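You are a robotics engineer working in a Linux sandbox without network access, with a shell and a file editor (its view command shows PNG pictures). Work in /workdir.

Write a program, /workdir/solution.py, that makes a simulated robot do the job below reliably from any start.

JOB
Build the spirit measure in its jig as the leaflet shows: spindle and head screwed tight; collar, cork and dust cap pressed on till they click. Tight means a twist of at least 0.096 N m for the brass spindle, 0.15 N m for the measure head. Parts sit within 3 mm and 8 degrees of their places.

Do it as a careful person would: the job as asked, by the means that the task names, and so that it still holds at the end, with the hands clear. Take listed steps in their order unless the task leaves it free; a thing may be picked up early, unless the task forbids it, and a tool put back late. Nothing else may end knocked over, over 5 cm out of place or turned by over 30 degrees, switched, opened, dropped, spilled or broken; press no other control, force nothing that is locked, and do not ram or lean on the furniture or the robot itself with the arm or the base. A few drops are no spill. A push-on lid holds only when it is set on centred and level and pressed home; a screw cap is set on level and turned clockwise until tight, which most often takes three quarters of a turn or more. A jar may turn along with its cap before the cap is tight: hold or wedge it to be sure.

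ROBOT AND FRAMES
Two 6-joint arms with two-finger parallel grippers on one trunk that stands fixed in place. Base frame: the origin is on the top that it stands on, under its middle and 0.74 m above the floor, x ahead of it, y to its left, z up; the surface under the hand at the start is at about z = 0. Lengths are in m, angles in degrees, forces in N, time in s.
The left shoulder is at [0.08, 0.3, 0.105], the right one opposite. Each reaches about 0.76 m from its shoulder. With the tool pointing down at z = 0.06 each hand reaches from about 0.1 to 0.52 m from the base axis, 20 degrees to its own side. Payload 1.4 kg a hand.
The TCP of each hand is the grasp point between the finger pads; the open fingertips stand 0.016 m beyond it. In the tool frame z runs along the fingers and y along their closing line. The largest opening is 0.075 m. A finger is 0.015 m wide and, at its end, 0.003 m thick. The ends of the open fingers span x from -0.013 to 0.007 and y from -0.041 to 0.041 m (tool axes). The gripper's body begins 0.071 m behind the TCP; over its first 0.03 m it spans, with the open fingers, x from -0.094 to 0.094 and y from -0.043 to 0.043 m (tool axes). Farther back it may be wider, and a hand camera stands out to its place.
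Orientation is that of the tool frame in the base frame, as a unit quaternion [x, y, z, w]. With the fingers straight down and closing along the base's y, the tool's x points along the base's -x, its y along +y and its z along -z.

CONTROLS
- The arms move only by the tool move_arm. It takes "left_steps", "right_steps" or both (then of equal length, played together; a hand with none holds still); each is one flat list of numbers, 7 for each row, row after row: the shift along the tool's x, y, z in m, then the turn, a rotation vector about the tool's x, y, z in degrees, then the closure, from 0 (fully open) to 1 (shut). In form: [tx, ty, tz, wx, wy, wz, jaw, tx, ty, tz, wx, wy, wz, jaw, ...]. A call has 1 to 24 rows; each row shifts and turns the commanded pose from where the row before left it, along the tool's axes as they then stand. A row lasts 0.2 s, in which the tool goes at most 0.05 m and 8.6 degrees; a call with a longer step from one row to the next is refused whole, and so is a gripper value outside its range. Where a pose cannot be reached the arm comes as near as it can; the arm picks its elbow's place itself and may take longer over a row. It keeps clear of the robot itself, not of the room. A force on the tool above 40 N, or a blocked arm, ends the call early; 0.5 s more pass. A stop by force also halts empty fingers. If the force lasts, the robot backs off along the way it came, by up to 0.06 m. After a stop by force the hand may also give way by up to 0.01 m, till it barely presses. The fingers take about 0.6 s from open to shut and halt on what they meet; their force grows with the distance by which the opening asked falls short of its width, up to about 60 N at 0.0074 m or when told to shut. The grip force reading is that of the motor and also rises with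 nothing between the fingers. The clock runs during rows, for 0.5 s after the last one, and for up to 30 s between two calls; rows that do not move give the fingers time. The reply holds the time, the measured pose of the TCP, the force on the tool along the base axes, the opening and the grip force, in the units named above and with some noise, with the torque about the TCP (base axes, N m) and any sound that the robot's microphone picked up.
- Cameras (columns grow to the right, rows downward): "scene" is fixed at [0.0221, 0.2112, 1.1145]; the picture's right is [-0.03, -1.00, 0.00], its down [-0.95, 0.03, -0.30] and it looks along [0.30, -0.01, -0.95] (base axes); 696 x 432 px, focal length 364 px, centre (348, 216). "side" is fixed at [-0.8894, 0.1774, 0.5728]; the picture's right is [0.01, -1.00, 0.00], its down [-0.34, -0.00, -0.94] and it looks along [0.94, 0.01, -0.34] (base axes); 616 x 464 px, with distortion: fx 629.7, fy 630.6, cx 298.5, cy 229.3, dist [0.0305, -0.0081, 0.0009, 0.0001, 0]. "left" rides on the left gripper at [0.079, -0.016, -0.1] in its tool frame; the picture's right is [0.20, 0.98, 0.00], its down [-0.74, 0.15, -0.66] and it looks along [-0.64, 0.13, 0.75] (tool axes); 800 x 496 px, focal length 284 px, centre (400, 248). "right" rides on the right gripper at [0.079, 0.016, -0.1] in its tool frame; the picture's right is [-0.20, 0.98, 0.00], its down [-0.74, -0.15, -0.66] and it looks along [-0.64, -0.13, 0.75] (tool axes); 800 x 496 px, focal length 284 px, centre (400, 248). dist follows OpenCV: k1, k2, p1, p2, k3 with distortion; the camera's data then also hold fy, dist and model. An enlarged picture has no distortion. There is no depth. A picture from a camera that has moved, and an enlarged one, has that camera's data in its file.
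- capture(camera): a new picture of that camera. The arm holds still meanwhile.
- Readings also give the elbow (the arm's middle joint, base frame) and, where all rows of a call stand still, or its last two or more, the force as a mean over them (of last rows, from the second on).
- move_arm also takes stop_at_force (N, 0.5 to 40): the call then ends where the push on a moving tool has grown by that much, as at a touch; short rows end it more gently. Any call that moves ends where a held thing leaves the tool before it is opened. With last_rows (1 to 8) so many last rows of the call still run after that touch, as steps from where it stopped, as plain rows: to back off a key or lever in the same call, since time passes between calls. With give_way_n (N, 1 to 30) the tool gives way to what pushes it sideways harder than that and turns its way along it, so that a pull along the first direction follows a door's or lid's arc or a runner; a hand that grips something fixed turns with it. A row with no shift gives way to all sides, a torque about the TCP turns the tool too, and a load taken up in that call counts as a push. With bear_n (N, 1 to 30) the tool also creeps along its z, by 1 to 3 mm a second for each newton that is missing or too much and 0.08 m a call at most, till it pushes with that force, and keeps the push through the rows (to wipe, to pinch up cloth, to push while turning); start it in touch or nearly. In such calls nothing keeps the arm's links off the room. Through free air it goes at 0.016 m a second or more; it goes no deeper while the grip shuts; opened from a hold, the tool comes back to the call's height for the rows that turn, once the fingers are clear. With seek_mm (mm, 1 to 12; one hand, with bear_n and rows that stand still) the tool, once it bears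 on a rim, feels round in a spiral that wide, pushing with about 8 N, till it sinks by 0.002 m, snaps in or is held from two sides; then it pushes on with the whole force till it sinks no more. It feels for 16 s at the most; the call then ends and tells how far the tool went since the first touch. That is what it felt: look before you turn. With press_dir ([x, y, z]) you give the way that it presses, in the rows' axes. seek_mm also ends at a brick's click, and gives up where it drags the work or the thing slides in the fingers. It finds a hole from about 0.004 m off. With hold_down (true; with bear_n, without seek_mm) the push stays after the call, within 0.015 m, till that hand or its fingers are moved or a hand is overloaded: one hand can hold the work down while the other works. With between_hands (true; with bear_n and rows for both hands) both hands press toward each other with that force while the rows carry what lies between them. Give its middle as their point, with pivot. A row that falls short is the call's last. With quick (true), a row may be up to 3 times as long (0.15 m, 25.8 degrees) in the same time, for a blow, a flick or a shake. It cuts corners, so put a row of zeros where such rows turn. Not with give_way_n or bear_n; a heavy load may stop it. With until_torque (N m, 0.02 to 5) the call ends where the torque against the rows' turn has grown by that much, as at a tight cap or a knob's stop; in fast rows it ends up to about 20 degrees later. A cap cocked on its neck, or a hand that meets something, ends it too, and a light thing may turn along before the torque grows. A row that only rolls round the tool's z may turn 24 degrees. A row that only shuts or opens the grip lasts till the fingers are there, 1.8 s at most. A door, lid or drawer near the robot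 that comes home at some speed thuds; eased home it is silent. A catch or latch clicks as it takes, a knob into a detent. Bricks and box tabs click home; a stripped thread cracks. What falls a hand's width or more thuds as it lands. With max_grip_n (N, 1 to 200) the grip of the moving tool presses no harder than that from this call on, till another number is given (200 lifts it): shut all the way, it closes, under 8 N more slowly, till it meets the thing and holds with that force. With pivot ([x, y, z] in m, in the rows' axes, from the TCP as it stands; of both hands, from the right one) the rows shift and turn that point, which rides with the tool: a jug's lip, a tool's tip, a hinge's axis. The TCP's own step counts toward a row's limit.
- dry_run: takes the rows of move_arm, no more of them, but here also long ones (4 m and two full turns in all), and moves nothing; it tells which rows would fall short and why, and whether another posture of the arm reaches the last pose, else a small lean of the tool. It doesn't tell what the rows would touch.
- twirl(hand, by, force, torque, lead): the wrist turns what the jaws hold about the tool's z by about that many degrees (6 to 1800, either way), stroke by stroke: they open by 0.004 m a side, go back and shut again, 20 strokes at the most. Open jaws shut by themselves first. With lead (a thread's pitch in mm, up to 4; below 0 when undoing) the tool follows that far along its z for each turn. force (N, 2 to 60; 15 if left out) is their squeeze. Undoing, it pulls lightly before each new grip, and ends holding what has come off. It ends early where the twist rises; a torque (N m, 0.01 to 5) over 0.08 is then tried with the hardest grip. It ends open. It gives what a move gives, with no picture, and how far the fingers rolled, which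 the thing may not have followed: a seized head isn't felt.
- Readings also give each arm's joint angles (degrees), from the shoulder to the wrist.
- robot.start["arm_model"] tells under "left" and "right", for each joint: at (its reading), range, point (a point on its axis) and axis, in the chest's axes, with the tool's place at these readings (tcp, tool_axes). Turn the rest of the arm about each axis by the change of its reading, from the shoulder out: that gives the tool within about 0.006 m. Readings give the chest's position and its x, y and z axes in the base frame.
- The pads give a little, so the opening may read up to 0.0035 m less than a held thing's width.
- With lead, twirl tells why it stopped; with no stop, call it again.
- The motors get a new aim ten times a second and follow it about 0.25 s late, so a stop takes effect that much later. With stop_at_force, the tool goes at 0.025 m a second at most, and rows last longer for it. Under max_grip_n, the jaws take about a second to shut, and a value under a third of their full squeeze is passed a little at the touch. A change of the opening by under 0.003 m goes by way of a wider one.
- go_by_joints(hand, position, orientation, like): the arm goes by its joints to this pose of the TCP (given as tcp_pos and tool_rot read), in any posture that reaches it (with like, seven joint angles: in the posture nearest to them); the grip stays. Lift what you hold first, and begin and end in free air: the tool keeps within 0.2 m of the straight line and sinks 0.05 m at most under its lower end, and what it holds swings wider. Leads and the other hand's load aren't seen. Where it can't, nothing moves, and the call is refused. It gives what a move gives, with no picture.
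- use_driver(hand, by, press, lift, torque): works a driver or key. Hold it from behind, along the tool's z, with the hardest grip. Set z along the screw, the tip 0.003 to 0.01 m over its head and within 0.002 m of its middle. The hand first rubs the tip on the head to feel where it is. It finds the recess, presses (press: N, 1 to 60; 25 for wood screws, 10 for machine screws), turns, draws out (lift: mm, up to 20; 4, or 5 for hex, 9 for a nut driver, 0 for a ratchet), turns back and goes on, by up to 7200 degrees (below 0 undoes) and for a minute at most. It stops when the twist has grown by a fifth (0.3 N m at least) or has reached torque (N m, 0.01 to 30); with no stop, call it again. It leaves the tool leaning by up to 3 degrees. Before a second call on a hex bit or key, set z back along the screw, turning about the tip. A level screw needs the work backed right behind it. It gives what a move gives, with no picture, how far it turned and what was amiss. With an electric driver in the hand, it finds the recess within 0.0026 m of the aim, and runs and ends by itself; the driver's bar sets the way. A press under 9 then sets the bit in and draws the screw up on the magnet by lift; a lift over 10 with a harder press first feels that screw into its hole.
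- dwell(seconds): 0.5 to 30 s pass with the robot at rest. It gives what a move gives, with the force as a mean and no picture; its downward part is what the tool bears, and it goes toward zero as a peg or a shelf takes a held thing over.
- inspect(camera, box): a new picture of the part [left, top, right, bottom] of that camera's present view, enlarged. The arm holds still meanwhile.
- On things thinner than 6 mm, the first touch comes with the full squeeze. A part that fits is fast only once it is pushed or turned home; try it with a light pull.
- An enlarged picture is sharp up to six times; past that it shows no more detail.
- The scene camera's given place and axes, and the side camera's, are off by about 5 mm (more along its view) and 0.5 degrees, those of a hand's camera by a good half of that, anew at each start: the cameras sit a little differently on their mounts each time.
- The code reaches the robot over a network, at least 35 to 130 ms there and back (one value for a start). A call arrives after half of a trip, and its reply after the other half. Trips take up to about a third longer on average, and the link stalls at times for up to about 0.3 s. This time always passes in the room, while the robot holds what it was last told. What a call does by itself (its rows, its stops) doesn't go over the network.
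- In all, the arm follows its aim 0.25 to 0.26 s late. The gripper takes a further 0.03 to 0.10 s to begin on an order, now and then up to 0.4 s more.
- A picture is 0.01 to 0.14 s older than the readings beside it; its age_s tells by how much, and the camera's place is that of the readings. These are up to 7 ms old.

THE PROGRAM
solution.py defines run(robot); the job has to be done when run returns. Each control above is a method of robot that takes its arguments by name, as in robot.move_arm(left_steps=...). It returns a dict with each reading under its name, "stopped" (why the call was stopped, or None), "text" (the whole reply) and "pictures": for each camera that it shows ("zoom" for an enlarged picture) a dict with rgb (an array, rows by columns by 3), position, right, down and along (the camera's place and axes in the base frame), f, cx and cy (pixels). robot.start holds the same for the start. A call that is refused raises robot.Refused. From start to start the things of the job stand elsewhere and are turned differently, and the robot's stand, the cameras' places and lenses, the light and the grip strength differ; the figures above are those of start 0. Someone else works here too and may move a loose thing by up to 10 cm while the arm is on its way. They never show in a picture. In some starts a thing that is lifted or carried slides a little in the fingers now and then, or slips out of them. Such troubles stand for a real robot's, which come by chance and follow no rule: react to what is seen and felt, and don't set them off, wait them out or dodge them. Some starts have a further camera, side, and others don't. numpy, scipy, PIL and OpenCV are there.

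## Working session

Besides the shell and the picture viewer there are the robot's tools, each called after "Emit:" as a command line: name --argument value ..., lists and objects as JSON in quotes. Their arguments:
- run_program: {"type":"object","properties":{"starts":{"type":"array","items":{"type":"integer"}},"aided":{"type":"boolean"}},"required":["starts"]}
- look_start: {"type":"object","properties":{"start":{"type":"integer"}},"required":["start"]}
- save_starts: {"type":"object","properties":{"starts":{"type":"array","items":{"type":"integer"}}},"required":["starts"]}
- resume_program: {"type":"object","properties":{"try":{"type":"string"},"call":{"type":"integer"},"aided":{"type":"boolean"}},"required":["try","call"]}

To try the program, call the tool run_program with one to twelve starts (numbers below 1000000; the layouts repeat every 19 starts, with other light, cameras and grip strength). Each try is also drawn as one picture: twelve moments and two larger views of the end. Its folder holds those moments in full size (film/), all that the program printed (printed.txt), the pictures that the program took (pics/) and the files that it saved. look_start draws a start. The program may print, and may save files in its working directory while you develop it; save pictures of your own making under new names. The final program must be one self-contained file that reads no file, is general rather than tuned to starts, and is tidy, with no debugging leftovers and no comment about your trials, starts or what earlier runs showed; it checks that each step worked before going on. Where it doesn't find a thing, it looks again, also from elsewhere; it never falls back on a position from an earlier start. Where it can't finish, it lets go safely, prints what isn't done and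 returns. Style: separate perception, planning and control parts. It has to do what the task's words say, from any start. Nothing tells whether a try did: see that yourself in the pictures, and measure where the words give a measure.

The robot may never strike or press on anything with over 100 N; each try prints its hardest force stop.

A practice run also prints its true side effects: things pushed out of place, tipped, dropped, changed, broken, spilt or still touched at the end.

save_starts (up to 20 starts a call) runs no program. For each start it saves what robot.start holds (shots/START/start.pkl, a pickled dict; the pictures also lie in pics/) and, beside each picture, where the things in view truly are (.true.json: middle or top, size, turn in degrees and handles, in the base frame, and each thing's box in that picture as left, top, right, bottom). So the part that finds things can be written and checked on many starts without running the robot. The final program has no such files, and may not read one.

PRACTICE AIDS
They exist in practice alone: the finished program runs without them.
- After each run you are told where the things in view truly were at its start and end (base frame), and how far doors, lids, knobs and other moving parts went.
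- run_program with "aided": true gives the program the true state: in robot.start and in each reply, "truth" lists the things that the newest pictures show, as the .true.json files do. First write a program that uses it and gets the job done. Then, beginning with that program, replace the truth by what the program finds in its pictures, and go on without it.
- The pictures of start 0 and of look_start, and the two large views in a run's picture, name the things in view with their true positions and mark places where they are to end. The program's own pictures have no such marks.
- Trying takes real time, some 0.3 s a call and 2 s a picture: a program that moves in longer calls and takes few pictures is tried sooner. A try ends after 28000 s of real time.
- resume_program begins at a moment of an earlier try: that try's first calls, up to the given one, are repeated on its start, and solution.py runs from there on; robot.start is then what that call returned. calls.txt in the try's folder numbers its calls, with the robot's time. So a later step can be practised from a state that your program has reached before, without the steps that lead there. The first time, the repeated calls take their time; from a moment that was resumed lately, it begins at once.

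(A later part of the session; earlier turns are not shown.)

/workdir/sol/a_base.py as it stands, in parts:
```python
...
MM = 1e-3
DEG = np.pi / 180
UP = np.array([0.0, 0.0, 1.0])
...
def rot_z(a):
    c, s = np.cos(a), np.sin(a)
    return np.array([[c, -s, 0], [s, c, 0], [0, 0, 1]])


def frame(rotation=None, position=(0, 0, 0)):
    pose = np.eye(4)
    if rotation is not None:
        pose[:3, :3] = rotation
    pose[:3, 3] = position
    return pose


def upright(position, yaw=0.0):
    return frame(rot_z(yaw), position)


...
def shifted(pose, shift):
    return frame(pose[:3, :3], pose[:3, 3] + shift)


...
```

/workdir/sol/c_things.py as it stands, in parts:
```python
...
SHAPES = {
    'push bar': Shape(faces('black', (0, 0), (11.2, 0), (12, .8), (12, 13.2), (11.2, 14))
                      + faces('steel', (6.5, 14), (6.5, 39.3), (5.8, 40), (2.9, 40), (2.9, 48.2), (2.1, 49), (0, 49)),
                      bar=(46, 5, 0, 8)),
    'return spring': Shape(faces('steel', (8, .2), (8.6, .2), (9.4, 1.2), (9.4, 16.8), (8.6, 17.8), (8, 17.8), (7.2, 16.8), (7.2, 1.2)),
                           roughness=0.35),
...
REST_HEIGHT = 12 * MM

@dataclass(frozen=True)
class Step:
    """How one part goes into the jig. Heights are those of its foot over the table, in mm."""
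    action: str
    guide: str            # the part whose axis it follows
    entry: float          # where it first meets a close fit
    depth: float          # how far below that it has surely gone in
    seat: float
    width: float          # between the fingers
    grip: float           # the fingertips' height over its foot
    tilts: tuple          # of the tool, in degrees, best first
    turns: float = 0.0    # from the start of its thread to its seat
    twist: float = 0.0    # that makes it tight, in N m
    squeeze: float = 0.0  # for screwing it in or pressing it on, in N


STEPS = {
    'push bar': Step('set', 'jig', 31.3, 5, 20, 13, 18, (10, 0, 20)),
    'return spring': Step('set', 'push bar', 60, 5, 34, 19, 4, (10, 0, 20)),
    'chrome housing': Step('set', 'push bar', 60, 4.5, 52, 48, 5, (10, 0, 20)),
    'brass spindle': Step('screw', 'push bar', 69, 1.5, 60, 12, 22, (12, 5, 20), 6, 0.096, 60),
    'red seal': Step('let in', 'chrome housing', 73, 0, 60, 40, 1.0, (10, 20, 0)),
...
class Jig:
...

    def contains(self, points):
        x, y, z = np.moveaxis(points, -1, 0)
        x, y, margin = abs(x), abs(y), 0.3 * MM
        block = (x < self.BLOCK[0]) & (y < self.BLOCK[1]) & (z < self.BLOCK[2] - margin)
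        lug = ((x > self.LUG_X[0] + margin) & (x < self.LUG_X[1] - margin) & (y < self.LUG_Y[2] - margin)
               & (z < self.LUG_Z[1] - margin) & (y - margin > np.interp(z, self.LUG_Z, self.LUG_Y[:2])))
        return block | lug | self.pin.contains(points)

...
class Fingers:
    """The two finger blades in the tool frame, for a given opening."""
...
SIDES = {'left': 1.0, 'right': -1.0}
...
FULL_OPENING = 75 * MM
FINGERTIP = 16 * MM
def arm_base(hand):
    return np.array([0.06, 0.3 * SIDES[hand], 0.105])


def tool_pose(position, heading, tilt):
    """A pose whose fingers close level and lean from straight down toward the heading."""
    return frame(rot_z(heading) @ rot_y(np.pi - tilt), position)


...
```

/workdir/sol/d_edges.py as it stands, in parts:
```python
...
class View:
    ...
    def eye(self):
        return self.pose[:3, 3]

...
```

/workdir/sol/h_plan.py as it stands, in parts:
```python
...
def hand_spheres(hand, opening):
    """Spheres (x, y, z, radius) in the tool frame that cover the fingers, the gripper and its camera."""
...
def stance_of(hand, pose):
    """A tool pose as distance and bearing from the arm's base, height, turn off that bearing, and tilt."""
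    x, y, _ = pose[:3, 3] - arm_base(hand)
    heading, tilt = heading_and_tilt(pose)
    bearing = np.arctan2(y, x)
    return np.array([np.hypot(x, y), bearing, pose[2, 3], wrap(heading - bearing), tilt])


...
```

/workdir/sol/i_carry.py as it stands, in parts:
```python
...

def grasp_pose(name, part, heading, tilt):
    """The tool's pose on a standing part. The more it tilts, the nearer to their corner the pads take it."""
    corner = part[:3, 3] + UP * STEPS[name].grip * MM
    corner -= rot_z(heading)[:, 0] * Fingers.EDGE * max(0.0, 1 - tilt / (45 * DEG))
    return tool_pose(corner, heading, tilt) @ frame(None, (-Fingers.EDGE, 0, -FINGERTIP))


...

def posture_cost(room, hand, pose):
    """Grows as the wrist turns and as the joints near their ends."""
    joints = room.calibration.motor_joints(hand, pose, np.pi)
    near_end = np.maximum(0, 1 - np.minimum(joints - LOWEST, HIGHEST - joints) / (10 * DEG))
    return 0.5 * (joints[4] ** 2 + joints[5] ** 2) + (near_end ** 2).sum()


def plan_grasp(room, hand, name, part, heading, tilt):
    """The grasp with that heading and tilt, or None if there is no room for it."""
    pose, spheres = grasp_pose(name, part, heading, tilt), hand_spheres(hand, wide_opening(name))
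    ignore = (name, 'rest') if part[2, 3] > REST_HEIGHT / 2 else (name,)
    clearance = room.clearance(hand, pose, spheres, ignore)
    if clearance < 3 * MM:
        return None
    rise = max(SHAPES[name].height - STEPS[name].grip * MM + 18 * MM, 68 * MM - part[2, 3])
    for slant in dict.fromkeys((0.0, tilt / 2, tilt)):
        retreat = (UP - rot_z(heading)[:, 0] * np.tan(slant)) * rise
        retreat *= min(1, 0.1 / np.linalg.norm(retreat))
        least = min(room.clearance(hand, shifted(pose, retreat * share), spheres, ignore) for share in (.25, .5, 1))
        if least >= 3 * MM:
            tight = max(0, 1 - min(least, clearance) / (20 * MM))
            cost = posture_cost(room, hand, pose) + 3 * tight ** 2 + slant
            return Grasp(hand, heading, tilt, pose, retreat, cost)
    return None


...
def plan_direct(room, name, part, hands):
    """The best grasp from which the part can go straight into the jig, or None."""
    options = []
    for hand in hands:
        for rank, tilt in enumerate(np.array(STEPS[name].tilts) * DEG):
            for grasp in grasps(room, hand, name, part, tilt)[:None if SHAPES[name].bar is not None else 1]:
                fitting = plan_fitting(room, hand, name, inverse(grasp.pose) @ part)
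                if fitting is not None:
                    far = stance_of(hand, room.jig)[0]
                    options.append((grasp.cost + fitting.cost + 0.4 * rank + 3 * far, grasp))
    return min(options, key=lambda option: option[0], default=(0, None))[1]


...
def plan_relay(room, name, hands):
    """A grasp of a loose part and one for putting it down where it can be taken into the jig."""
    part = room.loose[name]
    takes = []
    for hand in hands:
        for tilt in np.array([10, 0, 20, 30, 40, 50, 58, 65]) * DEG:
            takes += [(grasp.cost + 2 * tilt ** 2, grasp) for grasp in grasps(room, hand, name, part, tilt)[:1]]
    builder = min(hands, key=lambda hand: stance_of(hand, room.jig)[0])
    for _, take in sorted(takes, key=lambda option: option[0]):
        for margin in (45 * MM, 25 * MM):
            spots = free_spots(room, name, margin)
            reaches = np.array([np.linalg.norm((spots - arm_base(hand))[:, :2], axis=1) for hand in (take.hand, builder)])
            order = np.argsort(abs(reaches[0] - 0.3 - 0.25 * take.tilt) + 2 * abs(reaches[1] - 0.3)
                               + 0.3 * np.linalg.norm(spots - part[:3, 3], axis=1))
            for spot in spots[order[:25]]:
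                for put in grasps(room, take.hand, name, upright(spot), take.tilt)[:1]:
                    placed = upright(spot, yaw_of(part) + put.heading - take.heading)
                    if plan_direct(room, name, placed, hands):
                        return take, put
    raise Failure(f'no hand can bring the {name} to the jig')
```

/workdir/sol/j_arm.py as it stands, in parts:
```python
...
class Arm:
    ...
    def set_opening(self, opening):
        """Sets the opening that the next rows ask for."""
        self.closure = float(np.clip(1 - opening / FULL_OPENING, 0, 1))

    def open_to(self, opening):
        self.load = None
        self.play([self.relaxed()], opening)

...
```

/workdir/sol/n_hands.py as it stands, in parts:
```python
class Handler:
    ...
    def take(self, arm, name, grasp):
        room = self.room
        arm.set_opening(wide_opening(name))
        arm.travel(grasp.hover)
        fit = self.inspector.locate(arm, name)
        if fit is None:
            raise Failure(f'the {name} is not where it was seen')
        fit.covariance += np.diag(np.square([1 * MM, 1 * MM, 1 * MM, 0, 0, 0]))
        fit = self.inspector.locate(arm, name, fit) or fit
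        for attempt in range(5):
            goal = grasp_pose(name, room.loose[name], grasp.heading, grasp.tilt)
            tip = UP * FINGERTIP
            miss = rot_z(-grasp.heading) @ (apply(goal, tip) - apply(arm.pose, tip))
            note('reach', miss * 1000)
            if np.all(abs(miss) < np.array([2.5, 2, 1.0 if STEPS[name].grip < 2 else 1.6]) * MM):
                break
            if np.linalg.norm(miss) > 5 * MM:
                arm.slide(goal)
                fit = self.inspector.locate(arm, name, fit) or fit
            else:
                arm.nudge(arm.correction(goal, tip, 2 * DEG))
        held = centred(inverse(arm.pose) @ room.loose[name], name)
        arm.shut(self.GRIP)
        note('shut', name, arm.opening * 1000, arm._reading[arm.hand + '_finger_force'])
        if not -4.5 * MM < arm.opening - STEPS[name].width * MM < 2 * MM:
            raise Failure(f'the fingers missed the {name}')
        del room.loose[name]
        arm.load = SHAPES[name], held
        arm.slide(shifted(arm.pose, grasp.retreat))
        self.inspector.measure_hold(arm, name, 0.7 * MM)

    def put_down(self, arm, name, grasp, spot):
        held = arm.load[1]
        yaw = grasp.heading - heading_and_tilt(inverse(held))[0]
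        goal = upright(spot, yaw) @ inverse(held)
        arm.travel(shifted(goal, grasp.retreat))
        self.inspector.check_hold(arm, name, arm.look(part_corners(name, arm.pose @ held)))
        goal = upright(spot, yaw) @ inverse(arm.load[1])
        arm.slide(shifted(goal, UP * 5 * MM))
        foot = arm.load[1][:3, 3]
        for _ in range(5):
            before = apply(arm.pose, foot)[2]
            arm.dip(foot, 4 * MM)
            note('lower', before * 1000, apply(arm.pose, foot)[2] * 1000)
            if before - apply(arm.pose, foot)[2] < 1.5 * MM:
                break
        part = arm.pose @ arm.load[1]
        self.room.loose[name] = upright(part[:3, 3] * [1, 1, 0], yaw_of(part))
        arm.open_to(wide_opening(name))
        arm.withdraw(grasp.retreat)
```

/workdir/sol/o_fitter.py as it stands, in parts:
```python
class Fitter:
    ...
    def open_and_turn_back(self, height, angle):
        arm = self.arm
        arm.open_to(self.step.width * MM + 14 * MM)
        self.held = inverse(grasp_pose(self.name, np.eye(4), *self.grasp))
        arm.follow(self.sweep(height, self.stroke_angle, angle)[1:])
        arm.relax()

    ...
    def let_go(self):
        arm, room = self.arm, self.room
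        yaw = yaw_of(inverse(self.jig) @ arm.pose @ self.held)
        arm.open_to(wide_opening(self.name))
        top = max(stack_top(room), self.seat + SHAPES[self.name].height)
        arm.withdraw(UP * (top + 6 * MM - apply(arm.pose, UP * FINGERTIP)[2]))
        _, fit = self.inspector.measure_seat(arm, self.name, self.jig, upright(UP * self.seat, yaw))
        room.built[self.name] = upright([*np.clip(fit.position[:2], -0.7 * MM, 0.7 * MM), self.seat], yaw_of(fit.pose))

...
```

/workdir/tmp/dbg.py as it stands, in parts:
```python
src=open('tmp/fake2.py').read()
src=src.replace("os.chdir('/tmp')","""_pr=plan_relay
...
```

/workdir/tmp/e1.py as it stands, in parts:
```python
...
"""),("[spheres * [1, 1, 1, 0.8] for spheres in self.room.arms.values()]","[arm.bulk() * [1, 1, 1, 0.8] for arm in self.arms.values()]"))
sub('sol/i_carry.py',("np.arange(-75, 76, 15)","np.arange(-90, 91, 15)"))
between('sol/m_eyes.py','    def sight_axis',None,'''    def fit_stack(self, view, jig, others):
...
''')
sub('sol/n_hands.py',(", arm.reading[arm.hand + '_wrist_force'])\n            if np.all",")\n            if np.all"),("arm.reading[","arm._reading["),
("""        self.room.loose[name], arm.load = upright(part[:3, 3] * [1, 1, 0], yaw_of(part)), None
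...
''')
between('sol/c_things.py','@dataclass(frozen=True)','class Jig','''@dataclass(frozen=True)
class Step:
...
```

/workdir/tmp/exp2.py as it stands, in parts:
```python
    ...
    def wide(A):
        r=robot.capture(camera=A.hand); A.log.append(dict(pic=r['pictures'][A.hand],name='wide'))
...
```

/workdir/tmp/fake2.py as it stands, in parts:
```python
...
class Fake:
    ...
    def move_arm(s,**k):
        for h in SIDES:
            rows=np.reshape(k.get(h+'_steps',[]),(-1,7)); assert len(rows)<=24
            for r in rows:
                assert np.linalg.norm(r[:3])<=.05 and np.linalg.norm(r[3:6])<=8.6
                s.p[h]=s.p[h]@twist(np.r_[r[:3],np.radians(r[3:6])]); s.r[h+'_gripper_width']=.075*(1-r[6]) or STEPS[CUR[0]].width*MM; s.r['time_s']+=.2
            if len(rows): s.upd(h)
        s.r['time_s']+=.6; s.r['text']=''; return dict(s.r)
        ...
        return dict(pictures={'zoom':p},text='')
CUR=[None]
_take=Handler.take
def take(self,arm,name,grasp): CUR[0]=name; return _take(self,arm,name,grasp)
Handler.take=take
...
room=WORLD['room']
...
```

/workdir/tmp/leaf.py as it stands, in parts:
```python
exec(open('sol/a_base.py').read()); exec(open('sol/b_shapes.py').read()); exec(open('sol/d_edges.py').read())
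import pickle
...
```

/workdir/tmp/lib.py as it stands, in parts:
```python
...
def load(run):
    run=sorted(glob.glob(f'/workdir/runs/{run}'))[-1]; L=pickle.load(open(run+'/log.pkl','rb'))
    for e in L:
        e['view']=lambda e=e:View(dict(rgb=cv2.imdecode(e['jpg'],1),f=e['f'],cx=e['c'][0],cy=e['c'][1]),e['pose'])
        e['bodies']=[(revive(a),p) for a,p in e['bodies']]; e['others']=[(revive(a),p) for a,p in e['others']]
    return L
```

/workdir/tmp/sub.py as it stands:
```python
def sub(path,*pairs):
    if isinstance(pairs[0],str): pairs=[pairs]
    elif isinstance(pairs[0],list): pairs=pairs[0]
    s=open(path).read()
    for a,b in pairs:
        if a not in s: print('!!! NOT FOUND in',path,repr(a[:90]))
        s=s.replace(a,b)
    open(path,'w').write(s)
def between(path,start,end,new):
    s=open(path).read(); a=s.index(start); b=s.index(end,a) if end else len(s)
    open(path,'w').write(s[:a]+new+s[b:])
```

```bash
cd /workdir; python - <<'E'
exec(open('tmp/lib.py').read())
L=pickle.load(open('tmp/layouts.pkl','rb'))
rows=[]
for k,l in L.items():
    for n,t in l.items():
        if n=='leaflet': continue
        c=np.array(t['centre']); d=[np.linalg.norm((c-arm_base(h))[:2]) for h in SIDES]
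        rows.append((min(d),k,n,c[:2]))
rows.sort(key=lambda r:-r[0])
for r in rows[:16]: print('%.3f'%r[0],*r[1:])
print()
for r in rows[-8:]: print('%.3f'%r[0],*r[1:])
E
cat tmp/plan_test.py | head -30; python tmp/plan_test.py 15 2>&1 | tail -12
```

```text
0.734 15 measure head [ 0.78 -0.16]
0.679 14 brass spindle [0.73 0.41]
0.670 15 copper collar [ 0.67 -0.02]
0.659 0 chrome housing [0.69 0.51]
0.652 17 chrome housing [0.7  0.39]
0.625 15 dust cap [0.65 0.11]
0.613 0 return spring [0.66 0.42]
0.609 0 green seal [0.67 0.26]
0.592 14 green seal [0.65 0.34]
0.581 2 sight tube [ 0.63 -0.2 ]
0.580 7 dust cap [ 0.63 -0.41]
0.577 0 seal rest [0.63 0.24]
0.575 11 chrome housing [0.58 0.54]
0.566 14 seal rest [0.63 0.31]
0.561 17 return spring [0.54 0.59]
0.545 2 dust cap [ 0.59 -0.41]

0.161 8 brass spindle [0.19 0.2 ]
0.158 15 chrome housing [0.03 0.14]
0.156 5 brass spindle [ 0.19 -0.21]
0.143 9 green seal [0.14 0.18]
0.134 13 dust cap [ 0.16 -0.21]
0.132 14 copper collar [0.12 0.18]
0.129 3 brass spindle [0.17 0.24]
0.109 5 tapered cork [ 0.1 -0.2]
exec(open('tmp/lib.py').read())
LAY=pickle.load(open('tmp/layouts.pkl','rb'))
print(LAY[0]['push bar'],LAY[0]['seal rest'])
Room.on_table=lambda self,spots:np.ones(len(spots),bool)
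def room_of(n):
    st=pickle.load(open(f'shots/{n}/start.pkl','rb')); room=Room(Calibration())
    s=[Colours(View(st['pictures']['scene']))]; jig=find_jig(s)
    if jig is None: return room_of(n+19)
    room.calibration.set_rough_jig(jig); room.leaflet=find_leaflet(s,jig)
    for name,t in LAY[n%19].items():
        if name in SHAPES: room.loose[name]=upright(np.array(t['centre'])-UP*SHAPES[name].height/2,t['yaw']*DEG)
    t=LAY[n%19].get('seal rest')
    if t: room.rest=upright(np.array(t['centre'])*[1,1,0],t['yaw']*DEG)
    return room
if __name__=='__main__':
  for n in map(int,sys.argv[1:]):
    room=room_of(n); out=[]; t0=time.time()
    for name in STEPS:
        if name in room.loose:
            g=plan_direct(room,name,room.loose[name],list(SIDES))
            if g: out.append('%s%.0f'%(g.hand[0],g.tilt/DEG))
            else:
                try: a,b=plan_relay(room,name,list(SIDES)); out.append('[%s%.0f]'%(a.hand[0],a.tilt/DEG))
                except Failure as e: out.append('FAIL')
        else: out.append('?')
        room.loose.pop(name,None); room.built[name]=frame(None,UP*STEPS[name].seat*MM)
    print(n,'%.2f %.2f'%tuple(stance_of(h,room.jig)[0] for h in SIDES),' '.join(out),'%.0fs'%(time.time()-t0),flush=True)
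{'name': 'push bar', 'centre': [0.258, 0.138, 0.025], 'size': [0.092, 0.024, 0.049], 'yaw': 127.0, 'tilt': 0, 'foot_top_z': [0.0, 0.049]} {'name': 'seal rest', 'centre': [0.634, 0.244, 0.006], 'size': [0.15, 0.06, 0.012], 'yaw': -158.0, 'tilt': 0, 'foot_top_z': [0.0, 0.012], 'box': [305, 269, 372, 350]}
15 0.48 0.49 r20 l20 r20 l20 l20 l20 l20 FAIL [r50] l30 [l40] 4s
```

```bash
cd /workdir; cat > tmp/edit.py <<'E'
exec(open('tmp/sub.py').read())
import re
sub('sol/b_shapes.py',"    def contains(self, points):\n        rows","""    def width_above(self, height):
        \"\"\"The greatest diameter from that height up.\"\"\"
        rows = self.core[int(height / self.CELL) + 4:]
        return 2 * (np.flatnonzero(rows.any(0)).max() + 2) * self.CELL

    def contains(self, points):
        rows""")
s=open('sol/c_things.py').read()
s=s.replace("    width: float          # between the fingers\n","")
s=re.sub(r"(Step\('[a-z ]+', '[a-z ]+', [\d.]+, [\d.]+, [\d.]+), [\d.]+,",r"\1,",s)
open('sol/c_things.py','w').write(s)
between('sol/i_carry.py','def grasp_pose','def posture_cost','''def grasp_pose(part, heading, tilt, grip):
    """The tool's pose on a standing part. The more it tilts, the nearer to their corner the pads take it."""
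    corner = part[:3, 3] + UP * grip - rot_z(heading)[:, 0] * Fingers.EDGE * max(0.0, 1 - tilt / (45 * DEG))
    return tool_pose(corner, heading, tilt) @ frame(None, (-Fingers.EDGE, 0, -FINGERTIP))


def usual_width(name):
    return SHAPES[name].width_above(STEPS[name].grip * MM)


def wide_opening(width):
    """The opening with which the fingers pass a part that wide."""
    return min(width + 18 * MM, FULL_OPENING)


@dataclass
class Grasp:
    """A way to take a part from the table or to put it there; retreat leads from it into free air."""
    hand: str
    heading: float
    tilt: float
    grip: float
    width: float
    pose: np.ndarray
    retreat: np.ndarray
    cost: float

    @property
    def hover(self):
        return shifted(self.pose, self.retreat)


''')
between('sol/i_carry.py','def plan_grasp','@dataclass\nclass Fitting','''def plan_grasp(room, hand, name, part, heading, tilt, grip):
    """The grasp with that heading, tilt and height of the fingertips, or None if there is no room for it."""
    width = SHAPES[name].width_above(grip)
    pose, spheres = grasp_pose(part, heading, tilt, grip), hand_spheres(hand, wide_opening(width))
    ignore = (name, 'rest') if part[2, 3] > REST_HEIGHT / 2 else (name,)
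    clearance = room.clearance(hand, pose, spheres, ignore)
    if clearance < 3 * MM:
        return None
    rise = max(SHAPES[name].height - grip + 18 * MM, 68 * MM - part[2, 3] - grip, 35 * MM)
    for slant in dict.fromkeys((0.0, tilt / 2, tilt)):
        retreat = (UP - rot_z(heading)[:, 0] * np.tan(slant)) * rise
        retreat *= min(1, 0.1 / np.linalg.norm(retreat))
        least = min(room.clearance(hand, shifted(pose, retreat * share), spheres, ignore) for share in (.25, .5, 1))
        if least >= 3 * MM:
            tight = max(0, 1 - min(least, clearance) / (20 * MM))
            cost = posture_cost(room, hand, pose) + 3 * tight ** 2 + slant
            return Grasp(hand, heading, tilt, grip, width, pose, retreat, cost)
    return None


def grasps(room, hand, name, part, tilt, grip):
    """All grasps of a standing part with that tilt and height of the fingertips, best first."""
    bearing = stance_of(hand, part)[1]
    found = (plan_grasp(room, hand, name, part, bearing + turn * DEG, tilt, grip) for turn in range(-90, 91, 15))
    return sorted((grasp for grasp in found if grasp), key=lambda grasp: grasp.cost)


''')
sub('sol/i_carry.py',[("hand_spheres(hand, wide_opening(name))","hand_spheres(hand, wide_opening(usual_width(name)))"),
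("""            for grasp in grasps(room, hand, name, part, tilt)[:None if SHAPES[name].bar is not None else 1]:
""","""            found = grasps(room, hand, name, part, tilt, STEPS[name].grip * MM)
            for grasp in found[:1] if SHAPES[name].bar is None else found:
"""),
("""        for tilt in np.array([10, 0, 20, 30, 40, 50, 58, 65]) * DEG:
            takes += [(grasp.cost + 2 * tilt ** 2, grasp) for grasp in grasps(room, hand, name, part, tilt)[:1]]
""","""        for tilt in np.array([10, 0, 20, 30, 40, 46, 52, 58, 63, 67]) * DEG:
            for grip in np.arange(STEPS[name].grip * MM, max(0.75 * SHAPES[name].height, 4 * MM), 4 * MM):
                found = grasps(room, hand, name, part, tilt, grip)[:1]
                takes += [(grasp.cost + 2 * tilt ** 2 + 20 * grip, grasp) for grasp in found]
                if tilt < 45 * DEG:
                    break
"""),
("upright(spot), take.tilt)[:1]","upright(spot), take.tilt, take.grip)[:1]")])
sub('sol/n_hands.py',[("arm.set_opening(wide_opening(name))","arm.set_opening(wide_opening(grasp.width))"),
("grasp_pose(name, room.loose[name], grasp.heading, grasp.tilt)","grasp_pose(room.loose[name], grasp.heading, grasp.tilt, grasp.grip)"),
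("1.0 if STEPS[name].grip < 2 else 1.6","1.0 if grasp.grip < 2 * MM else 1.6"),
("arm.opening - STEPS[name].width * MM","arm.opening - grasp.width"),
("arm.open_to(wide_opening(name))","arm.open_to(wide_opening(grasp.width))")])
sub('sol/o_fitter.py',[("arm.open_to(self.step.width * MM + 14 * MM)","arm.open_to(usual_width(self.name) + 14 * MM)"),
("grasp_pose(self.name, np.eye(4), *self.grasp)","grasp_pose(np.eye(4), *self.grasp, self.step.grip * MM)"),
("wide_opening(self.name)","wide_opening(usual_width(self.name))")])
sub('tmp/fake2.py',[("STEPS[CUR[0]].width*MM","CUR[1]"),("CUR=[None]","CUR=[None,0]"),("CUR[0]=name;","CUR[:]=name,grasp.width;")])
E
python tmp/edit.py; ./mk.sh tmp/run_b.py; python - <<'E'
exec(open('tmp/lib.py').read())
print({n:round(usual_width(n)*1000,1) for n in STEPS})
E
grep -A13 "^STEPS" sol/c_things.py; python tmp/fake2.py 15; python tmp/fake2.py 14
```

```text
{'push bar': np.float64(13.0), 'return spring': np.float64(18.8), 'chrome housing': np.float64(48.0), 'brass spindle': np.float64(12.0), 'red seal': np.float64(40.0), 'sight tube': np.float64(40.0), 'green seal': np.float64(40.0), 'measure head': np.float64(44.0), 'copper collar': np.float64(38.0), 'tapered cork': np.float64(23.4), 'dust cap': np.float64(16.0)}
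STEPS = {
    'push bar': Step('set', 'jig', 31.3, 5, 20, 18, (10, 0, 20)),
    'return spring': Step('set', 'push bar', 60, 5, 34, 4, (10, 0, 20)),
    'chrome housing': Step('set', 'push bar', 60, 4.5, 52, 5, (10, 0, 20)),
    'brass spindle': Step('screw', 'push bar', 69, 1.5, 60, 22, (12, 5, 20), 6, 0.096, 60),
    'red seal': Step('let in', 'chrome housing', 73, 0, 60, 1.0, (10, 20, 0)),
    'sight tube': Step('set', 'chrome housing', 73, 4.5, 65, 14, (10, 0, 20)),
    'green seal': Step('set', 'brass spindle', 104, 2.8, 99, 1.0, (10, 20, 0)),
    'measure head': Step('screw', 'brass spindle', 113, 2.8, 104, 3.5, (12, 18, 6, 24, 30), 3, 0.15, 40),
    'copper collar': Step('press', 'measure head', 128, 5, 116, 3.5, (12, 18, 24, 30), squeeze=38),
    'tapered cork': Step('press', 'measure head', 156, 5, 128, 5, (12, 18, 24, 30), squeeze=38),
    'dust cap': Step('press', 'measure head', 166, 4.5, 156, 4, (12, 18, 24, 30), squeeze=38),
}
PITCH = 1 * MM
roam 0.02 4 0.2 s ['measure head', np.float64(0.013000000000000001)]
roam 0.02 9 0.8 s ['copper collar', np.float64(0.038)]
  584 relay right 67.00 [ 0.26  0.08 -0.  ]
  808 relay right 46.00 [0.26 0.08 0.  ]
  941 relay left 46.00 [0.32 0.14 0.  ] 22.47295832633972 [1009.200000000068]
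done 15 11
  171 relay left 52.00 [0.37 0.34 0.  ]
  488 relay left 40.00 [ 0.37  0.34 -0.  ] 15.602854013442993 [797.6000000000341]
done 14 11
```

Emit:
run_program --starts '[9,12,15,0,3,7,1,13]' --aided true

```text
start 9: the program ran to its end; ended at 724 s after 481 calls; force stops 0; side effects: none; picture: runs/014_start9/film.png
truly, at the start (base frame, m): push bar middle [0.292, 0.036, 0.025], turned 155.0 degrees; return spring middle [0.1, -0.091, 0.009], turned 29.0 degrees; chrome housing middle [0.234, -0.181, 0.011], turned 32.0 degrees; red seal middle [0.189, 0.126, 0.015], turned -48.0 degrees; sight tube middle [0.479, -0.231, 0.017], turned 166.0 degrees; green seal middle [0.14, 0.181, 0.015], turned -48.0 degrees; brass spindle middle [0.363, 0.075, 0.027], turned -115.0 degrees; measure head middle [0.399, -0.2, 0.031], turned -101.0 degrees; copper collar middle [0.422, -0.046, 0.006], turned -148.0 degrees; tapered cork middle [0.244, -0.27, 0.014], turned 56.0 degrees; dust cap middle [0.33, -0.364, 0.007], turned 57.0 degrees; seal rest middle [0.165, 0.154, 0.006], turned -48.0 degrees; leaflet middle [0.5, 0.176, 0.133], turned -44.0 degrees
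truly, at the end (base frame, m): push bar middle [0.293, -0.06, 0.045], turned 134.0 degrees; return spring middle [0.294, -0.06, 0.043], turned 60.0 degrees; chrome housing middle [0.293, -0.06, 0.062], turned 40.0 degrees; red seal middle [0.293, -0.061, 0.062], turned -77.0 degrees; sight tube middle [0.292, -0.061, 0.082], turned -155.0 degrees; green seal middle [0.14, 0.182, 0.015], turned -48.0 degrees; brass spindle middle [0.293, -0.06, 0.087], turned -32.0 degrees; measure head middle [0.399, -0.2, 0.031], turned -101.0 degrees; copper collar middle [0.422, -0.046, 0.006], turned -148.0 degrees; tapered cork middle [0.244, -0.27, 0.014], turned 56.0 degrees; dust cap middle [0.33, -0.364, 0.007], turned 57.0 degrees; seal rest middle [0.164, 0.154, 0.006], turned -48.0 degrees; leaflet middle [0.5, 0.176, 0.133], turned -44.0 degrees
FAILED the fingers missed the green seal

start 12: the program ran to its end; ended at 941 s after 623 calls; force stops 0; side effects: none; picture: runs/014_start12/film.png
truly, at the start (base frame, m): push bar middle [0.413, 0.034, 0.025], turned -174.0 degrees; return spring middle [0.297, -0.119, 0.009], turned -165.0 degrees; chrome housing middle [0.201, -0.086, 0.011], turned 127.0 degrees; red seal middle [0.179, 0.047, 0.015], turned -13.0 degrees; sight tube middle [0.545, -0.256, 0.017], turned -28.0 degrees; green seal middle [0.107, 0.063, 0.015], turned -13.0 degrees; brass spindle middle [0.483, -0.235, 0.027], turned -146.0 degrees; measure head middle [0.336, -0.288, 0.031], turned -135.0 degrees; copper collar middle [0.401, -0.375, 0.006], turned 162.0 degrees; tapered cork middle [0.25, -0.157, 0.014], turned -32.0 degrees; dust cap middle [0.268, -0.203, 0.007], turned -81.0 degrees; leaflet middle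 [0.621, 0.088, 0.133], turned -52.0 degrees; seal rest middle [0.143, 0.055, 0.006], turned -13.0 degrees
truly, at the end (base frame, m): push bar middle [0.399, -0.166, 0.045], turned 135.0 degrees; return spring middle [0.399, -0.166, 0.043], turned -149.0 degrees; chrome housing middle [0.399, -0.166, 0.062], turned 93.0 degrees; red seal middle [0.399, -0.166, 0.062], turned -61.0 degrees; sight tube middle [0.399, -0.166, 0.081], turned -10.0 degrees; green seal middle [0.399, -0.166, 0.101], turned -73.0 degrees; brass spindle middle [0.399, -0.166, 0.087], turned -57.0 degrees; measure head middle [0.399, -0.166, 0.136], turned -54.0 degrees; copper collar middle [0.399, -0.166, 0.124], turned -162.0 degrees; tapered cork middle [0.399, -0.166, 0.144], turned -58.0 degrees; dust cap middle [0.399, -0.166, 0.165], turned -82.0 degrees

start 15: the program ran to its end; ended at 281 s after 226 calls; force stops 0; side effects: none; picture: runs/014_start15/film.png
truly, at the start (base frame, m): push bar middle [0.443, -0.086, 0.025], turned 146.0 degrees; return spring middle [0.357, -0.087, 0.009], turned -10.0 degrees; chrome housing middle [0.03, 0.145, 0.011], turned 26.0 degrees; red seal middle [0.213, -0.031, 0.015], turned 3.0 degrees; sight tube middle [0.428, 0.115, 0.017], turned 63.0 degrees; green seal middle [0.139, -0.036, 0.015], turned 3.0 degrees; brass spindle middle [0.361, -0.138, 0.027], turned -177.0 degrees; measure head middle [0.78, -0.159, 0.031], turned -75.0 degrees; copper collar middle [0.67, -0.024, 0.006], turned 163.0 degrees; tapered cork middle [0.342, 0.095, 0.014], turned 19.0 degrees; dust cap middle [0.654, 0.107, 0.007], turned -53.0 degrees; leaflet middle [0.542, 0.308, 0.133], turned -12.0 degrees; seal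 rest middle [0.176, -0.033, 0.006], turned 3.0 degrees
truly, at the end (base frame, m): push bar middle [0.45, 0.015, 0.045], turned 180.0 degrees; return spring middle [0.45, 0.014, 0.043], turned 23.0 degrees; chrome housing middle [0.03, 0.145, 0.011], turned 26.0 degrees; red seal middle [0.213, -0.031, 0.015], turned 3.0 degrees; sight tube middle [0.428, 0.115, 0.017], turned 63.0 degrees; green seal middle [0.139, -0.036, 0.015], turned 3.0 degrees; brass spindle middle [0.361, -0.138, 0.027], turned -177.0 degrees; measure head middle [0.78, -0.159, 0.031], turned -75.0 degrees; copper collar middle [0.67, -0.024, 0.006], turned 163.0 degrees; tapered cork middle [0.342, 0.095, 0.014], turned 19.0 degrees; dust cap middle [0.654, 0.107, 0.007], turned -53.0 degrees; seal rest middle [0.176, -0.033, 0.006], turned 3.0 degrees
FAILED the fingers missed the chrome housing

start 0: the program ran to its end; ended at 1025 s after 658 calls; force stops 0; side effects: none; picture: runs/014_start0/film.png
truly, at the start (base frame, m): push bar middle [0.258, 0.138, 0.025], turned 127.0 degrees; return spring middle [0.662, 0.418, 0.009], turned -123.0 degrees; chrome housing middle [0.685, 0.509, 0.011], turned -85.0 degrees; red seal middle [0.6, 0.23, 0.015], turned -158.0 degrees; sight tube middle [0.458, 0.133, 0.017], turned -101.0 degrees; green seal middle [0.668, 0.258, 0.015], turned -158.0 degrees; brass spindle middle [0.488, 0.256, 0.027], turned -70.0 degrees; measure head middle [0.355, 0.004, 0.031], turned 41.0 degrees; copper collar middle [0.077, 0.127, 0.006], turned -121.0 degrees; tapered cork middle [0.519, 0.07, 0.014], turned 14.0 degrees; dust cap middle [0.202, -0.006, 0.007], turned -87.0 degrees; seal rest middle [0.634, 0.244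, 0.006], turned -158.0 degrees; leaflet middle [0.684, 0.025, 0.133], turned -138.0 degrees
truly, at the end (base frame, m): push bar middle [0.4, 0.167, 0.045], turned -135.0 degrees; return spring middle [0.4, 0.166, 0.043], turned -156.0 degrees; chrome housing middle [0.4, 0.166, 0.062], turned -126.0 degrees; red seal middle [0.4, 0.167, 0.062], turned -172.0 degrees; sight tube middle [0.399, 0.165, 0.081], turned -100.0 degrees; green seal middle [0.4, 0.166, 0.101], turned -177.0 degrees; brass spindle middle [0.4, 0.167, 0.087], turned 8.0 degrees; measure head middle [0.4, 0.167, 0.136], turned 138.0 degrees; copper collar middle [0.4, 0.167, 0.124], turned -90.0 degrees; tapered cork middle [0.4, 0.167, 0.144], turned 1.0 degrees; dust cap middle [0.4, 0.167, 0.165], turned -44.0 degrees

start 3: the program ran to its end; ended at 636 s after 418 calls; force stops 0; side effects: sm spindle is still touched; picture: runs/014_start3/film.png
truly, at the start (base frame, m): push bar middle [0.2, -0.169, 0.025], turned 100.0 degrees; return spring middle [0.403, 0.036, 0.009], turned 44.0 degrees; chrome housing middle [0.383, -0.037, 0.011], turned 95.0 degrees; red seal middle [0.331, 0.157, 0.015], turned -73.0 degrees; sight tube middle [0.277, -0.28, 0.017], turned 88.0 degrees; green seal middle [0.31, 0.227, 0.015], turned -73.0 degrees; brass spindle middle [0.172, 0.237, 0.027], turned 5.0 degrees; measure head middle [0.425, -0.241, 0.031], turned -164.0 degrees; copper collar middle [0.298, -0.539, 0.006], turned -168.0 degrees; tapered cork middle [0.501, -0.422, 0.014], turned -99.0 degrees; dust cap middle [0.351, -0.299, 0.007], turned -13.0 degrees; seal rest middle [0.321, 0.192, 0.006], turned -73.0 degrees; leaflet middle [0.629,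 -0.102, 0.133], turned -96.0 degrees
truly, at the end (base frame, m): push bar middle [0.315, -0.149, 0.045], turned 89.0 degrees; return spring middle [0.315, -0.149, 0.043], turned 27.0 degrees; chrome housing middle [0.316, -0.149, 0.063], turned 82.0 degrees; red seal middle [0.331, 0.157, 0.015], turned -73.0 degrees; sight tube middle [0.277, -0.28, 0.017], turned 88.0 degrees; green seal middle [0.31, 0.227, 0.015], turned -73.0 degrees; brass spindle middle [0.315, -0.149, 0.087], turned -25.0 degrees; measure head middle [0.425, -0.241, 0.031], turned -164.0 degrees; copper collar middle [0.298, -0.539, 0.006], turned -168.0 degrees; tapered cork middle [0.501, -0.422, 0.014], turned -99.0 degrees; dust cap middle [0.351, -0.299, 0.007], turned -13.0 degrees; leaflet middle [0.629, -0.102, 0.133], turned -96.0 degrees; seal rest middle [0.321, 0.192, 0.006], turned -73.0 degrees
FAILED the brass spindle does not get tight

start 7: the program ran to its end; ended at 837 s after 536 calls; force stops 0; side effects: none; picture: runs/014_start7/film.png
truly, at the start (base frame, m): push bar middle [0.394, -0.005, 0.025], turned -74.0 degrees; return spring middle [0.251, -0.292, 0.009], turned 91.0 degrees; chrome housing middle [0.155, 0.009, 0.011], turned -24.0 degrees; red seal middle [0.255, 0.054, 0.015], turned -38.0 degrees; sight tube middle [0.464, -0.562, 0.017], turned -146.0 degrees; green seal middle [0.197, 0.099, 0.015], turned -38.0 degrees; brass spindle middle [0.256, -0.2, 0.027], turned -169.0 degrees; measure head middle [0.47, -0.287, 0.031], turned 164.0 degrees; copper collar middle [0.255, -0.377, 0.006], turned -26.0 degrees; tapered cork middle [0.471, -0.039, 0.014], turned 0.0 degrees; dust cap middle [0.63, -0.406,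 0.007], turned -85.0 degrees; seal rest middle [0.226, 0.077, 0.006], turned -38.0 degrees; leaflet middle [0.553, 0.125, 0.133], turned -51.0 degrees
truly, at the end (base frame, m): push bar middle [0.399, -0.166, 0.045], turned -45.0 degrees; return spring middle [0.399, -0.167, 0.043], turned 128.0 degrees; chrome housing middle [0.399, -0.166, 0.062], turned -74.0 degrees; red seal middle [0.398, -0.166, 0.062], turned -75.0 degrees; sight tube middle [0.398, -0.166, 0.081], turned -92.0 degrees; green seal middle [0.399, -0.166, 0.101], turned -85.0 degrees; brass spindle middle [0.399, -0.166, 0.087], turned -81.0 degrees; measure head middle [0.399, -0.166, 0.136], turned -98.0 degrees; copper collar middle [0.399, -0.166, 0.124], turned 35.0 degrees; tapered cork middle [0.399, -0.166, 0.144], turned -9.0 degrees; dust cap middle [0.399, -0.166, 0.165], turned -54.0 degrees; seal rest middle [0.226, 0.077, 0.006], turned -38.0 degrees

start 1: the program ran to its end; ended at 704 s after 431 calls; force stops 0; side effects: sm spindle is still touched; picture: runs/014_start1/film.png
truly, at the start (base frame, m): push bar middle [0.231, -0.237, 0.025], turned -164.0 degrees; return spring middle [0.312, -0.096, 0.009], turned -126.0 degrees; chrome housing middle [0.018, -0.11, 0.011], turned 126.0 degrees; red seal middle [0.174, -0.118, 0.015], turned -49.0 degrees; sight tube middle [0.435, -0.152, 0.017], turned -29.0 degrees; green seal middle [0.126, -0.062, 0.015], turned -49.0 degrees; brass spindle middle [0.259, -0.32, 0.027], turned -30.0 degrees; measure head middle [0.525, -0.161, 0.031], turned -56.0 degrees; copper collar middle [0.511, -0.337, 0.006], turned -67.0 degrees; tapered cork middle [0.26, -0.148, 0.014], turned 105.0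 degrees; dust cap middle [0.295, -0.288, 0.007], turned 56.0 degrees; leaflet middle [0.6, -0.015, 0.133], turned -43.0 degrees; seal rest middle [0.15, -0.09, 0.006], turned -49.0 degrees
truly, at the end (base frame, m): push bar middle [0.364, -0.201, 0.045], turned 134.0 degrees; return spring middle [0.364, -0.201, 0.043], turned -146.0 degrees; chrome housing middle [0.364, -0.201, 0.063], turned 66.0 degrees; red seal middle [0.174, -0.118, 0.015], turned -49.0 degrees; sight tube middle [0.435, -0.152, 0.017], turned -29.0 degrees; green seal middle [0.126, -0.062, 0.015], turned -49.0 degrees; brass spindle middle [0.364, -0.201, 0.087], turned 99.0 degrees; measure head middle [0.525, -0.161, 0.031], turned -56.0 degrees; copper collar middle [0.511, -0.337, 0.006], turned -67.0 degrees; tapered cork middle [0.26, -0.148, 0.014], turned 105.0 degrees; dust cap middle [0.295, -0.288, 0.007], turned 56.0 degrees; seal rest middle [0.15, -0.09, 0.006], turned -49.0 degrees; leaflet middle [0.6, -0.015, 0.133], turned -43.0 degrees
FAILED the brass spindle does not get tight

start 13: the program ran to its end; ended at 651 s after 431 calls; force stops 0; side effects: sm spindle is still touched; picture: runs/014_start13/film.png
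truly, at the start (base frame, m): push bar middle [0.244, -0.285, 0.025], turned -122.0 degrees; return spring middle [0.155, -0.127, 0.009], turned 85.0 degrees; chrome housing middle [0.406, 0.29, 0.011], turned 128.0 degrees; red seal middle [0.404, 0.034, 0.015], turned -87.0 degrees; sight tube middle [0.134, -0.029, 0.017], turned -5.0 degrees; green seal middle [0.401, 0.108, 0.015], turned -87.0 degrees; brass spindle middle [0.414, -0.19, 0.027], turned 172.0 degrees; measure head middle [0.262, -0.404, 0.031], turned 43.0 degrees; copper collar middle [0.393, -0.374, 0.006], turned -120.0 degrees; tapered cork middle [0.424, -0.284, 0.014], turned -25.0 degrees; dust cap middle [0.159, -0.21, 0.007], turned -159.0 degrees; seal rest middle [0.403, 0.071, 0.006], turned -87.0 degrees; leaflet middle [0.603, -0.136, 0.133], turned -101.0 degrees
truly, at the end (base frame, m): push bar middle [0.315, -0.15, 0.045], turned -91.0 degrees; return spring middle [0.315, -0.15, 0.043], turned 70.0 degrees; chrome housing middle [0.315, -0.15, 0.063], turned 37.0 degrees; red seal middle [0.404, 0.034, 0.015], turned -87.0 degrees; sight tube middle [0.134, -0.029, 0.017], turned -5.0 degrees; green seal middle [0.401, 0.108, 0.015], turned -87.0 degrees; brass spindle middle [0.315, -0.15, 0.087], turned -86.0 degrees; measure head middle [0.262, -0.404, 0.031], turned 43.0 degrees; copper collar middle [0.393, -0.374, 0.006], turned -120.0 degrees; tapered cork middle [0.424, -0.284, 0.014], turned -25.0 degrees; dust cap middle [0.159, -0.21, 0.007], turned -159.0 degrees; seal rest middle [0.403, 0.071, 0.006], turned -87.0 degrees; leaflet middle [0.603, -0.136, 0.133], turned -101.0 degrees
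FAILED the brass spindle does not get tight
```

```bash
cd /workdir; cat > tmp/scr.sh <<'E'
#!/bin/sh
grep -E 'OVER| step [0-9]|STOPPED|true (brass|measure)|lag|stroke [0-9]|  call|relaxed|SHORT' runs/$1/notes.txt | awk '/ lag /{l=$0; sub(/.*lag/,"",l); sub(/\].*/,"]",l); next} / step | stroke |STOPPED|relaxed/{match($0,/\] \[[^]]*\] \[/); t=substr($0,RSTART+2,RLENGTH-4); sub(/ lean.*/,""); printf "%s lag%s T%s\n",$0,l,t; next} {sub(/tilt/,"t"); sub(/\[0\.[0-9]*, -?0\.[0-9]*\]$/,""); print}' | cut -c1-190
E
chmod +x tmp/scr.sh; tmp/scr.sh 014_start12 | grep -v 'stroke' | tail -75
```

```text
   11 OVER {'brass spindle': 0.25, 'measure head': 0.38}
  263    true brass spindle [0.066, 0.119] yaw 154.00 t 0 
  279    true brass spindle [0.065, 0.119] yaw 4.00 t 0 
  294    true brass spindle [0.065, 0.118] yaw -146.00 t 0 
  311    true brass spindle [0.065, 0.118] yaw 65.00 t 0 
  326    true brass spindle [0.064, 0.117] yaw -85.00 t 0 
  342    true brass spindle [0.064, 0.117] yaw 125.00 t 0 
  358    true brass spindle [0.063, 0.117] yaw -25.00 t 0 
  373    true brass spindle [0.063, 0.116] yaw -175.00 t 0 
  387    true brass spindle [0.062, 0.116] yaw 35.00 t 0 
  403    true brass spindle [0.062, 0.115] yaw -115.00 t 0 
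  419    true brass spindle [0.062, 0.115] yaw 95.00 t 0 
  434    true brass spindle [0.061, 0.114] yaw -55.00 t 0 
  449    true brass spindle [0.061, 0.114] yaw 156.00 t 0 
  455 step 2080 twist -0.004 base 0.000 h 59.59 off [-1.56  2.48] lag [ 0.23 -0.02 -0.17 -0.17 -0.3   0.03] T[0.12, -0.08, 0.14]
  457 step 2090 twist -0.001 base -0.004 h 59.79 off [-1.03  2.39] lag [ 0.17  0.06 -0.21 -0.15 -0.34  0.02] T[0.09, -0.04, 0.12]
  458 step 2100 twist 0.035 base -0.002 h 59.81 off [-0.96  2.33] lag [ 0.15  0.09 -0.26 -0.03 -0.26  0.43] T[0.13, -0.02, 0.11]
  467    true brass spindle [0.06, 0.114] yaw 6.00 t 1 
  468 step 2110 twist -0.023 base -0.001 h 59.99 off [-1.48  0.79] lag [ 0.19 -0.02 -0.06  0.08 -0.27 -0.22] T[0.05, 0.19, 0.14]
  470 step 2120 twist 0.003 base -0.002 h 59.96 off [-1.73  0.87] lag [ 0.23 -0.2   0.17 -0.16 -0.2  -0.06] T[0.0, 0.14, 0.12]
  471 step 2130 twist -0.029 base -0.001 h 59.97 off [-1.74  1.27] lag [ 0.19  0.06 -0.18  0.11 -0.38 -0.19] T[0.0, 0.19, 0.11]
  472 step 2140 twist -0.014 base -0.001 h 60.10 off [-1.93  1.53] lag [ 0.13 -0.02 -0.04 -0.08 -0.45 -0.05] T[-0.01, 0.2, 0.21]
  474 step 2150 twist -0.000 base -0.014 h 60.04 off [-2.07  1.7 ] lag [ 0.12  0.36 -0.58  0.36 -0.4   0.42] T[-0.01, 0.2, 0.23]
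  475 step 2160 twist 0.042 base -0.014 h 60.02 off [-2.23  1.93] lag [ 0.05  0.25 -0.45  0.17 -0.47  0.93] T[0.05, 0.26, 0.31]
  475    true brass spindle [0.06, 0.114] yaw -53.00 t 1 
  477 step 2170 twist 0.080 base -0.000 h 59.86 off [-2.    2.47] lag [ 0.09  0.17 -0.4   0.01 -0.29  1.36] T[0.0, 0.2, 0.37]
  477    true brass spindle [0.06, 0.114] yaw -57.00 t 0 
  478 step 2175 twist 0.087 base -0.000 h 59.78 off [-1.95  2.52] lag [ 0.15  0.12 -0.33 -0.03 -0.21  1.43] T[0.01, 0.19, 0.34]
  478    true brass spindle [0.06, 0.114] yaw -57.00 t 0 
  479 step 2180 twist 0.102 base -0.000 h 59.79 off [-1.99  2.58] lag [ 0.05  0.1  -0.3  -0.09 -0.36  1.66] T[0.11, 0.0, 0.46]
  479    true brass spindle [0.06, 0.114] yaw -57.00 t 0 
  480 step 2185 twist 0.125 base -0.000 h 59.79 off [-2.04  2.4 ] lag [ 0.    0.07 -0.24 -0.11 -0.3   1.96] T[0.16, -0.05, 0.48]
  480    true brass spindle [0.06, 0.114] yaw -57.00 t 0 
  482 step 2190 twist 0.099 base -0.000 h 59.82 off [-2.05  2.25] lag [ 0.05  0.11 -0.29  0.07 -0.31  1.55] T[0.11, -0.12, 0.44]
  482    true brass spindle [0.06, 0.114] yaw -57.00 t 0 
  483 relaxed h 60.11 off [-1.8   1.81] lag [ 0.05  0.11 -0.29  0.07 -0.31  1.55] T[0.03, 0.03, 0.09]
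  489    true brass spindle [0.06, 0.113] yaw -57.00 t 0 
  681    true measure head [0.107, 0.17] yaw 171.00 t 1 
  695    true measure head [0.107, 0.169] yaw 37.00 t 1 
  709    true measure head [0.106, 0.169] yaw -97.00 t 0 
  725    true measure head [0.106, 0.168] yaw 128.00 t 0 
  741    true measure head [0.105, 0.168] yaw -7.00 t 1 
  756    true measure head [0.105, 0.168] yaw -141.00 t 0 
  772    true measure head [0.105, 0.167] yaw 84.00 t 0 
  776 step 1000 twist -0.017 base 0.000 h 106.12 off [-1.71  1.7 ] lag [-0.06  0.   -0.04 -0.16 -0.81 -0.04] T[-0.07, 0.14, 0.14]
  777 step 1010 twist -0.020 base -0.017 h 105.94 off [-1.65  2.13] lag [ 0.01 -0.04 -0.01 -0.33 -0.72 -0.08] T[0.02, -0.16, 0.15]
  779 step 1020 twist -0.003 base -0.018 h 105.98 off [-2.31  1.89] lag [ 0.11 -0.03 -0.01 -0.28 -0.62  0.2 ] T[0.02, -0.19, 0.15]
  780 step 1030 twist -0.001 base -0.017 h 106.03 off [-2.13  2.06] lag [ 0.04 -0.02 -0.01 -0.2  -0.71  0.22] T[0.03, -0.18, 0.14]
  782 step 1040 twist -0.009 base -0.010 h 105.83 off [-1.63  2.3 ] lag [-0.05 -0.05 -0.01 -0.29 -0.81  0.1 ] T[0.01, -0.18, 0.15]
  783 step 1050 twist -0.010 base -0.009 h 105.71 off [-1.64  2.51] lag [-0.03 -0.04 -0.04 -0.3  -0.81  0.08] T[0.05, -0.11, 0.12]
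  784 step 1060 twist 0.004 base -0.009 h 105.75 off [-1.63  2.36] lag [ 0.06 -0.06  0.   -0.28 -0.6   0.24] T[0.04, -0.07, 0.2]
  786 step 1070 twist 0.076 base -0.003 h 105.74 off [-1.48  2.61] lag [ 0.1  -0.04 -0.05 -0.15 -0.41  1.2 ] T[0.06, -0.12, 0.27]
  786    true measure head [0.104, 0.167] yaw -39.00 t 1 
  787 step 1080 twist 0.093 base -0.001 h 105.80 off [-1.03  2.92] lag [ 0.02  0.   -0.08 -0.17 -0.55  1.42] T[0.08, -0.04, 0.35]
  787    true measure head [0.104, 0.167] yaw -49.00 t 1 
  788 step 1085 twist 0.110 base -0.001 h 105.81 off [-0.66  3.07] lag [-0.05 -0.02 -0.05 -0.21 -0.54  1.64] T[0.08, -0.08, 0.37]
  788    true measure head [0.104, 0.167] yaw -53.00 t 1 
  790 step 1090 twist 0.291 base -0.001 h 105.53 off [-0.52  2.92] lag [-0.09  0.01 -0.16  0.33 -0.46  4.06] T[0.07, -0.06, 0.82]
  790    true measure head [0.104, 0.167] yaw -55.00 t 1 
  791 step 1095 twist 0.145 base -0.001 h 105.79 off [1.35 1.8 ] lag [-0.19  0.02 -0.12 -0.01 -0.12  2.04] T[0.06, -0.12, 0.43]
  791    true measure head [0.104, 0.167] yaw -55.00 t 1 
  801    true measure head [0.105, 0.167] yaw -54.00 t 0 
  802 step 1105 twist 0.399 base -0.001 h 105.64 off [-0.59  0.71] lag [-0.13  0.11 -0.22 -0.7   0.34  5.62] T[-0.02, 0.17, 1.14]
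  802    true measure head [0.105, 0.167] yaw -55.00 t 0 
  803 relaxed h 105.78 off [-0.13  0.1 ] lag [-0.13  0.11 -0.22 -0.7   0.34  5.62] T[-0.02, -0.03, 0.22]
  812    true measure head [0.105, 0.167] yaw -54.00 t 0 
  846   call 553 move_arm None ['heard: snap']
  891   call 586 move_arm None ['heard: snap']
  929   call 615 move_arm None ['heard: snap']
  940    true brass spindle [0.06, 0.113] yaw -57.00 t 0 
  940    true measure head [0.105, 0.167] yaw -54.00 t 0 
```

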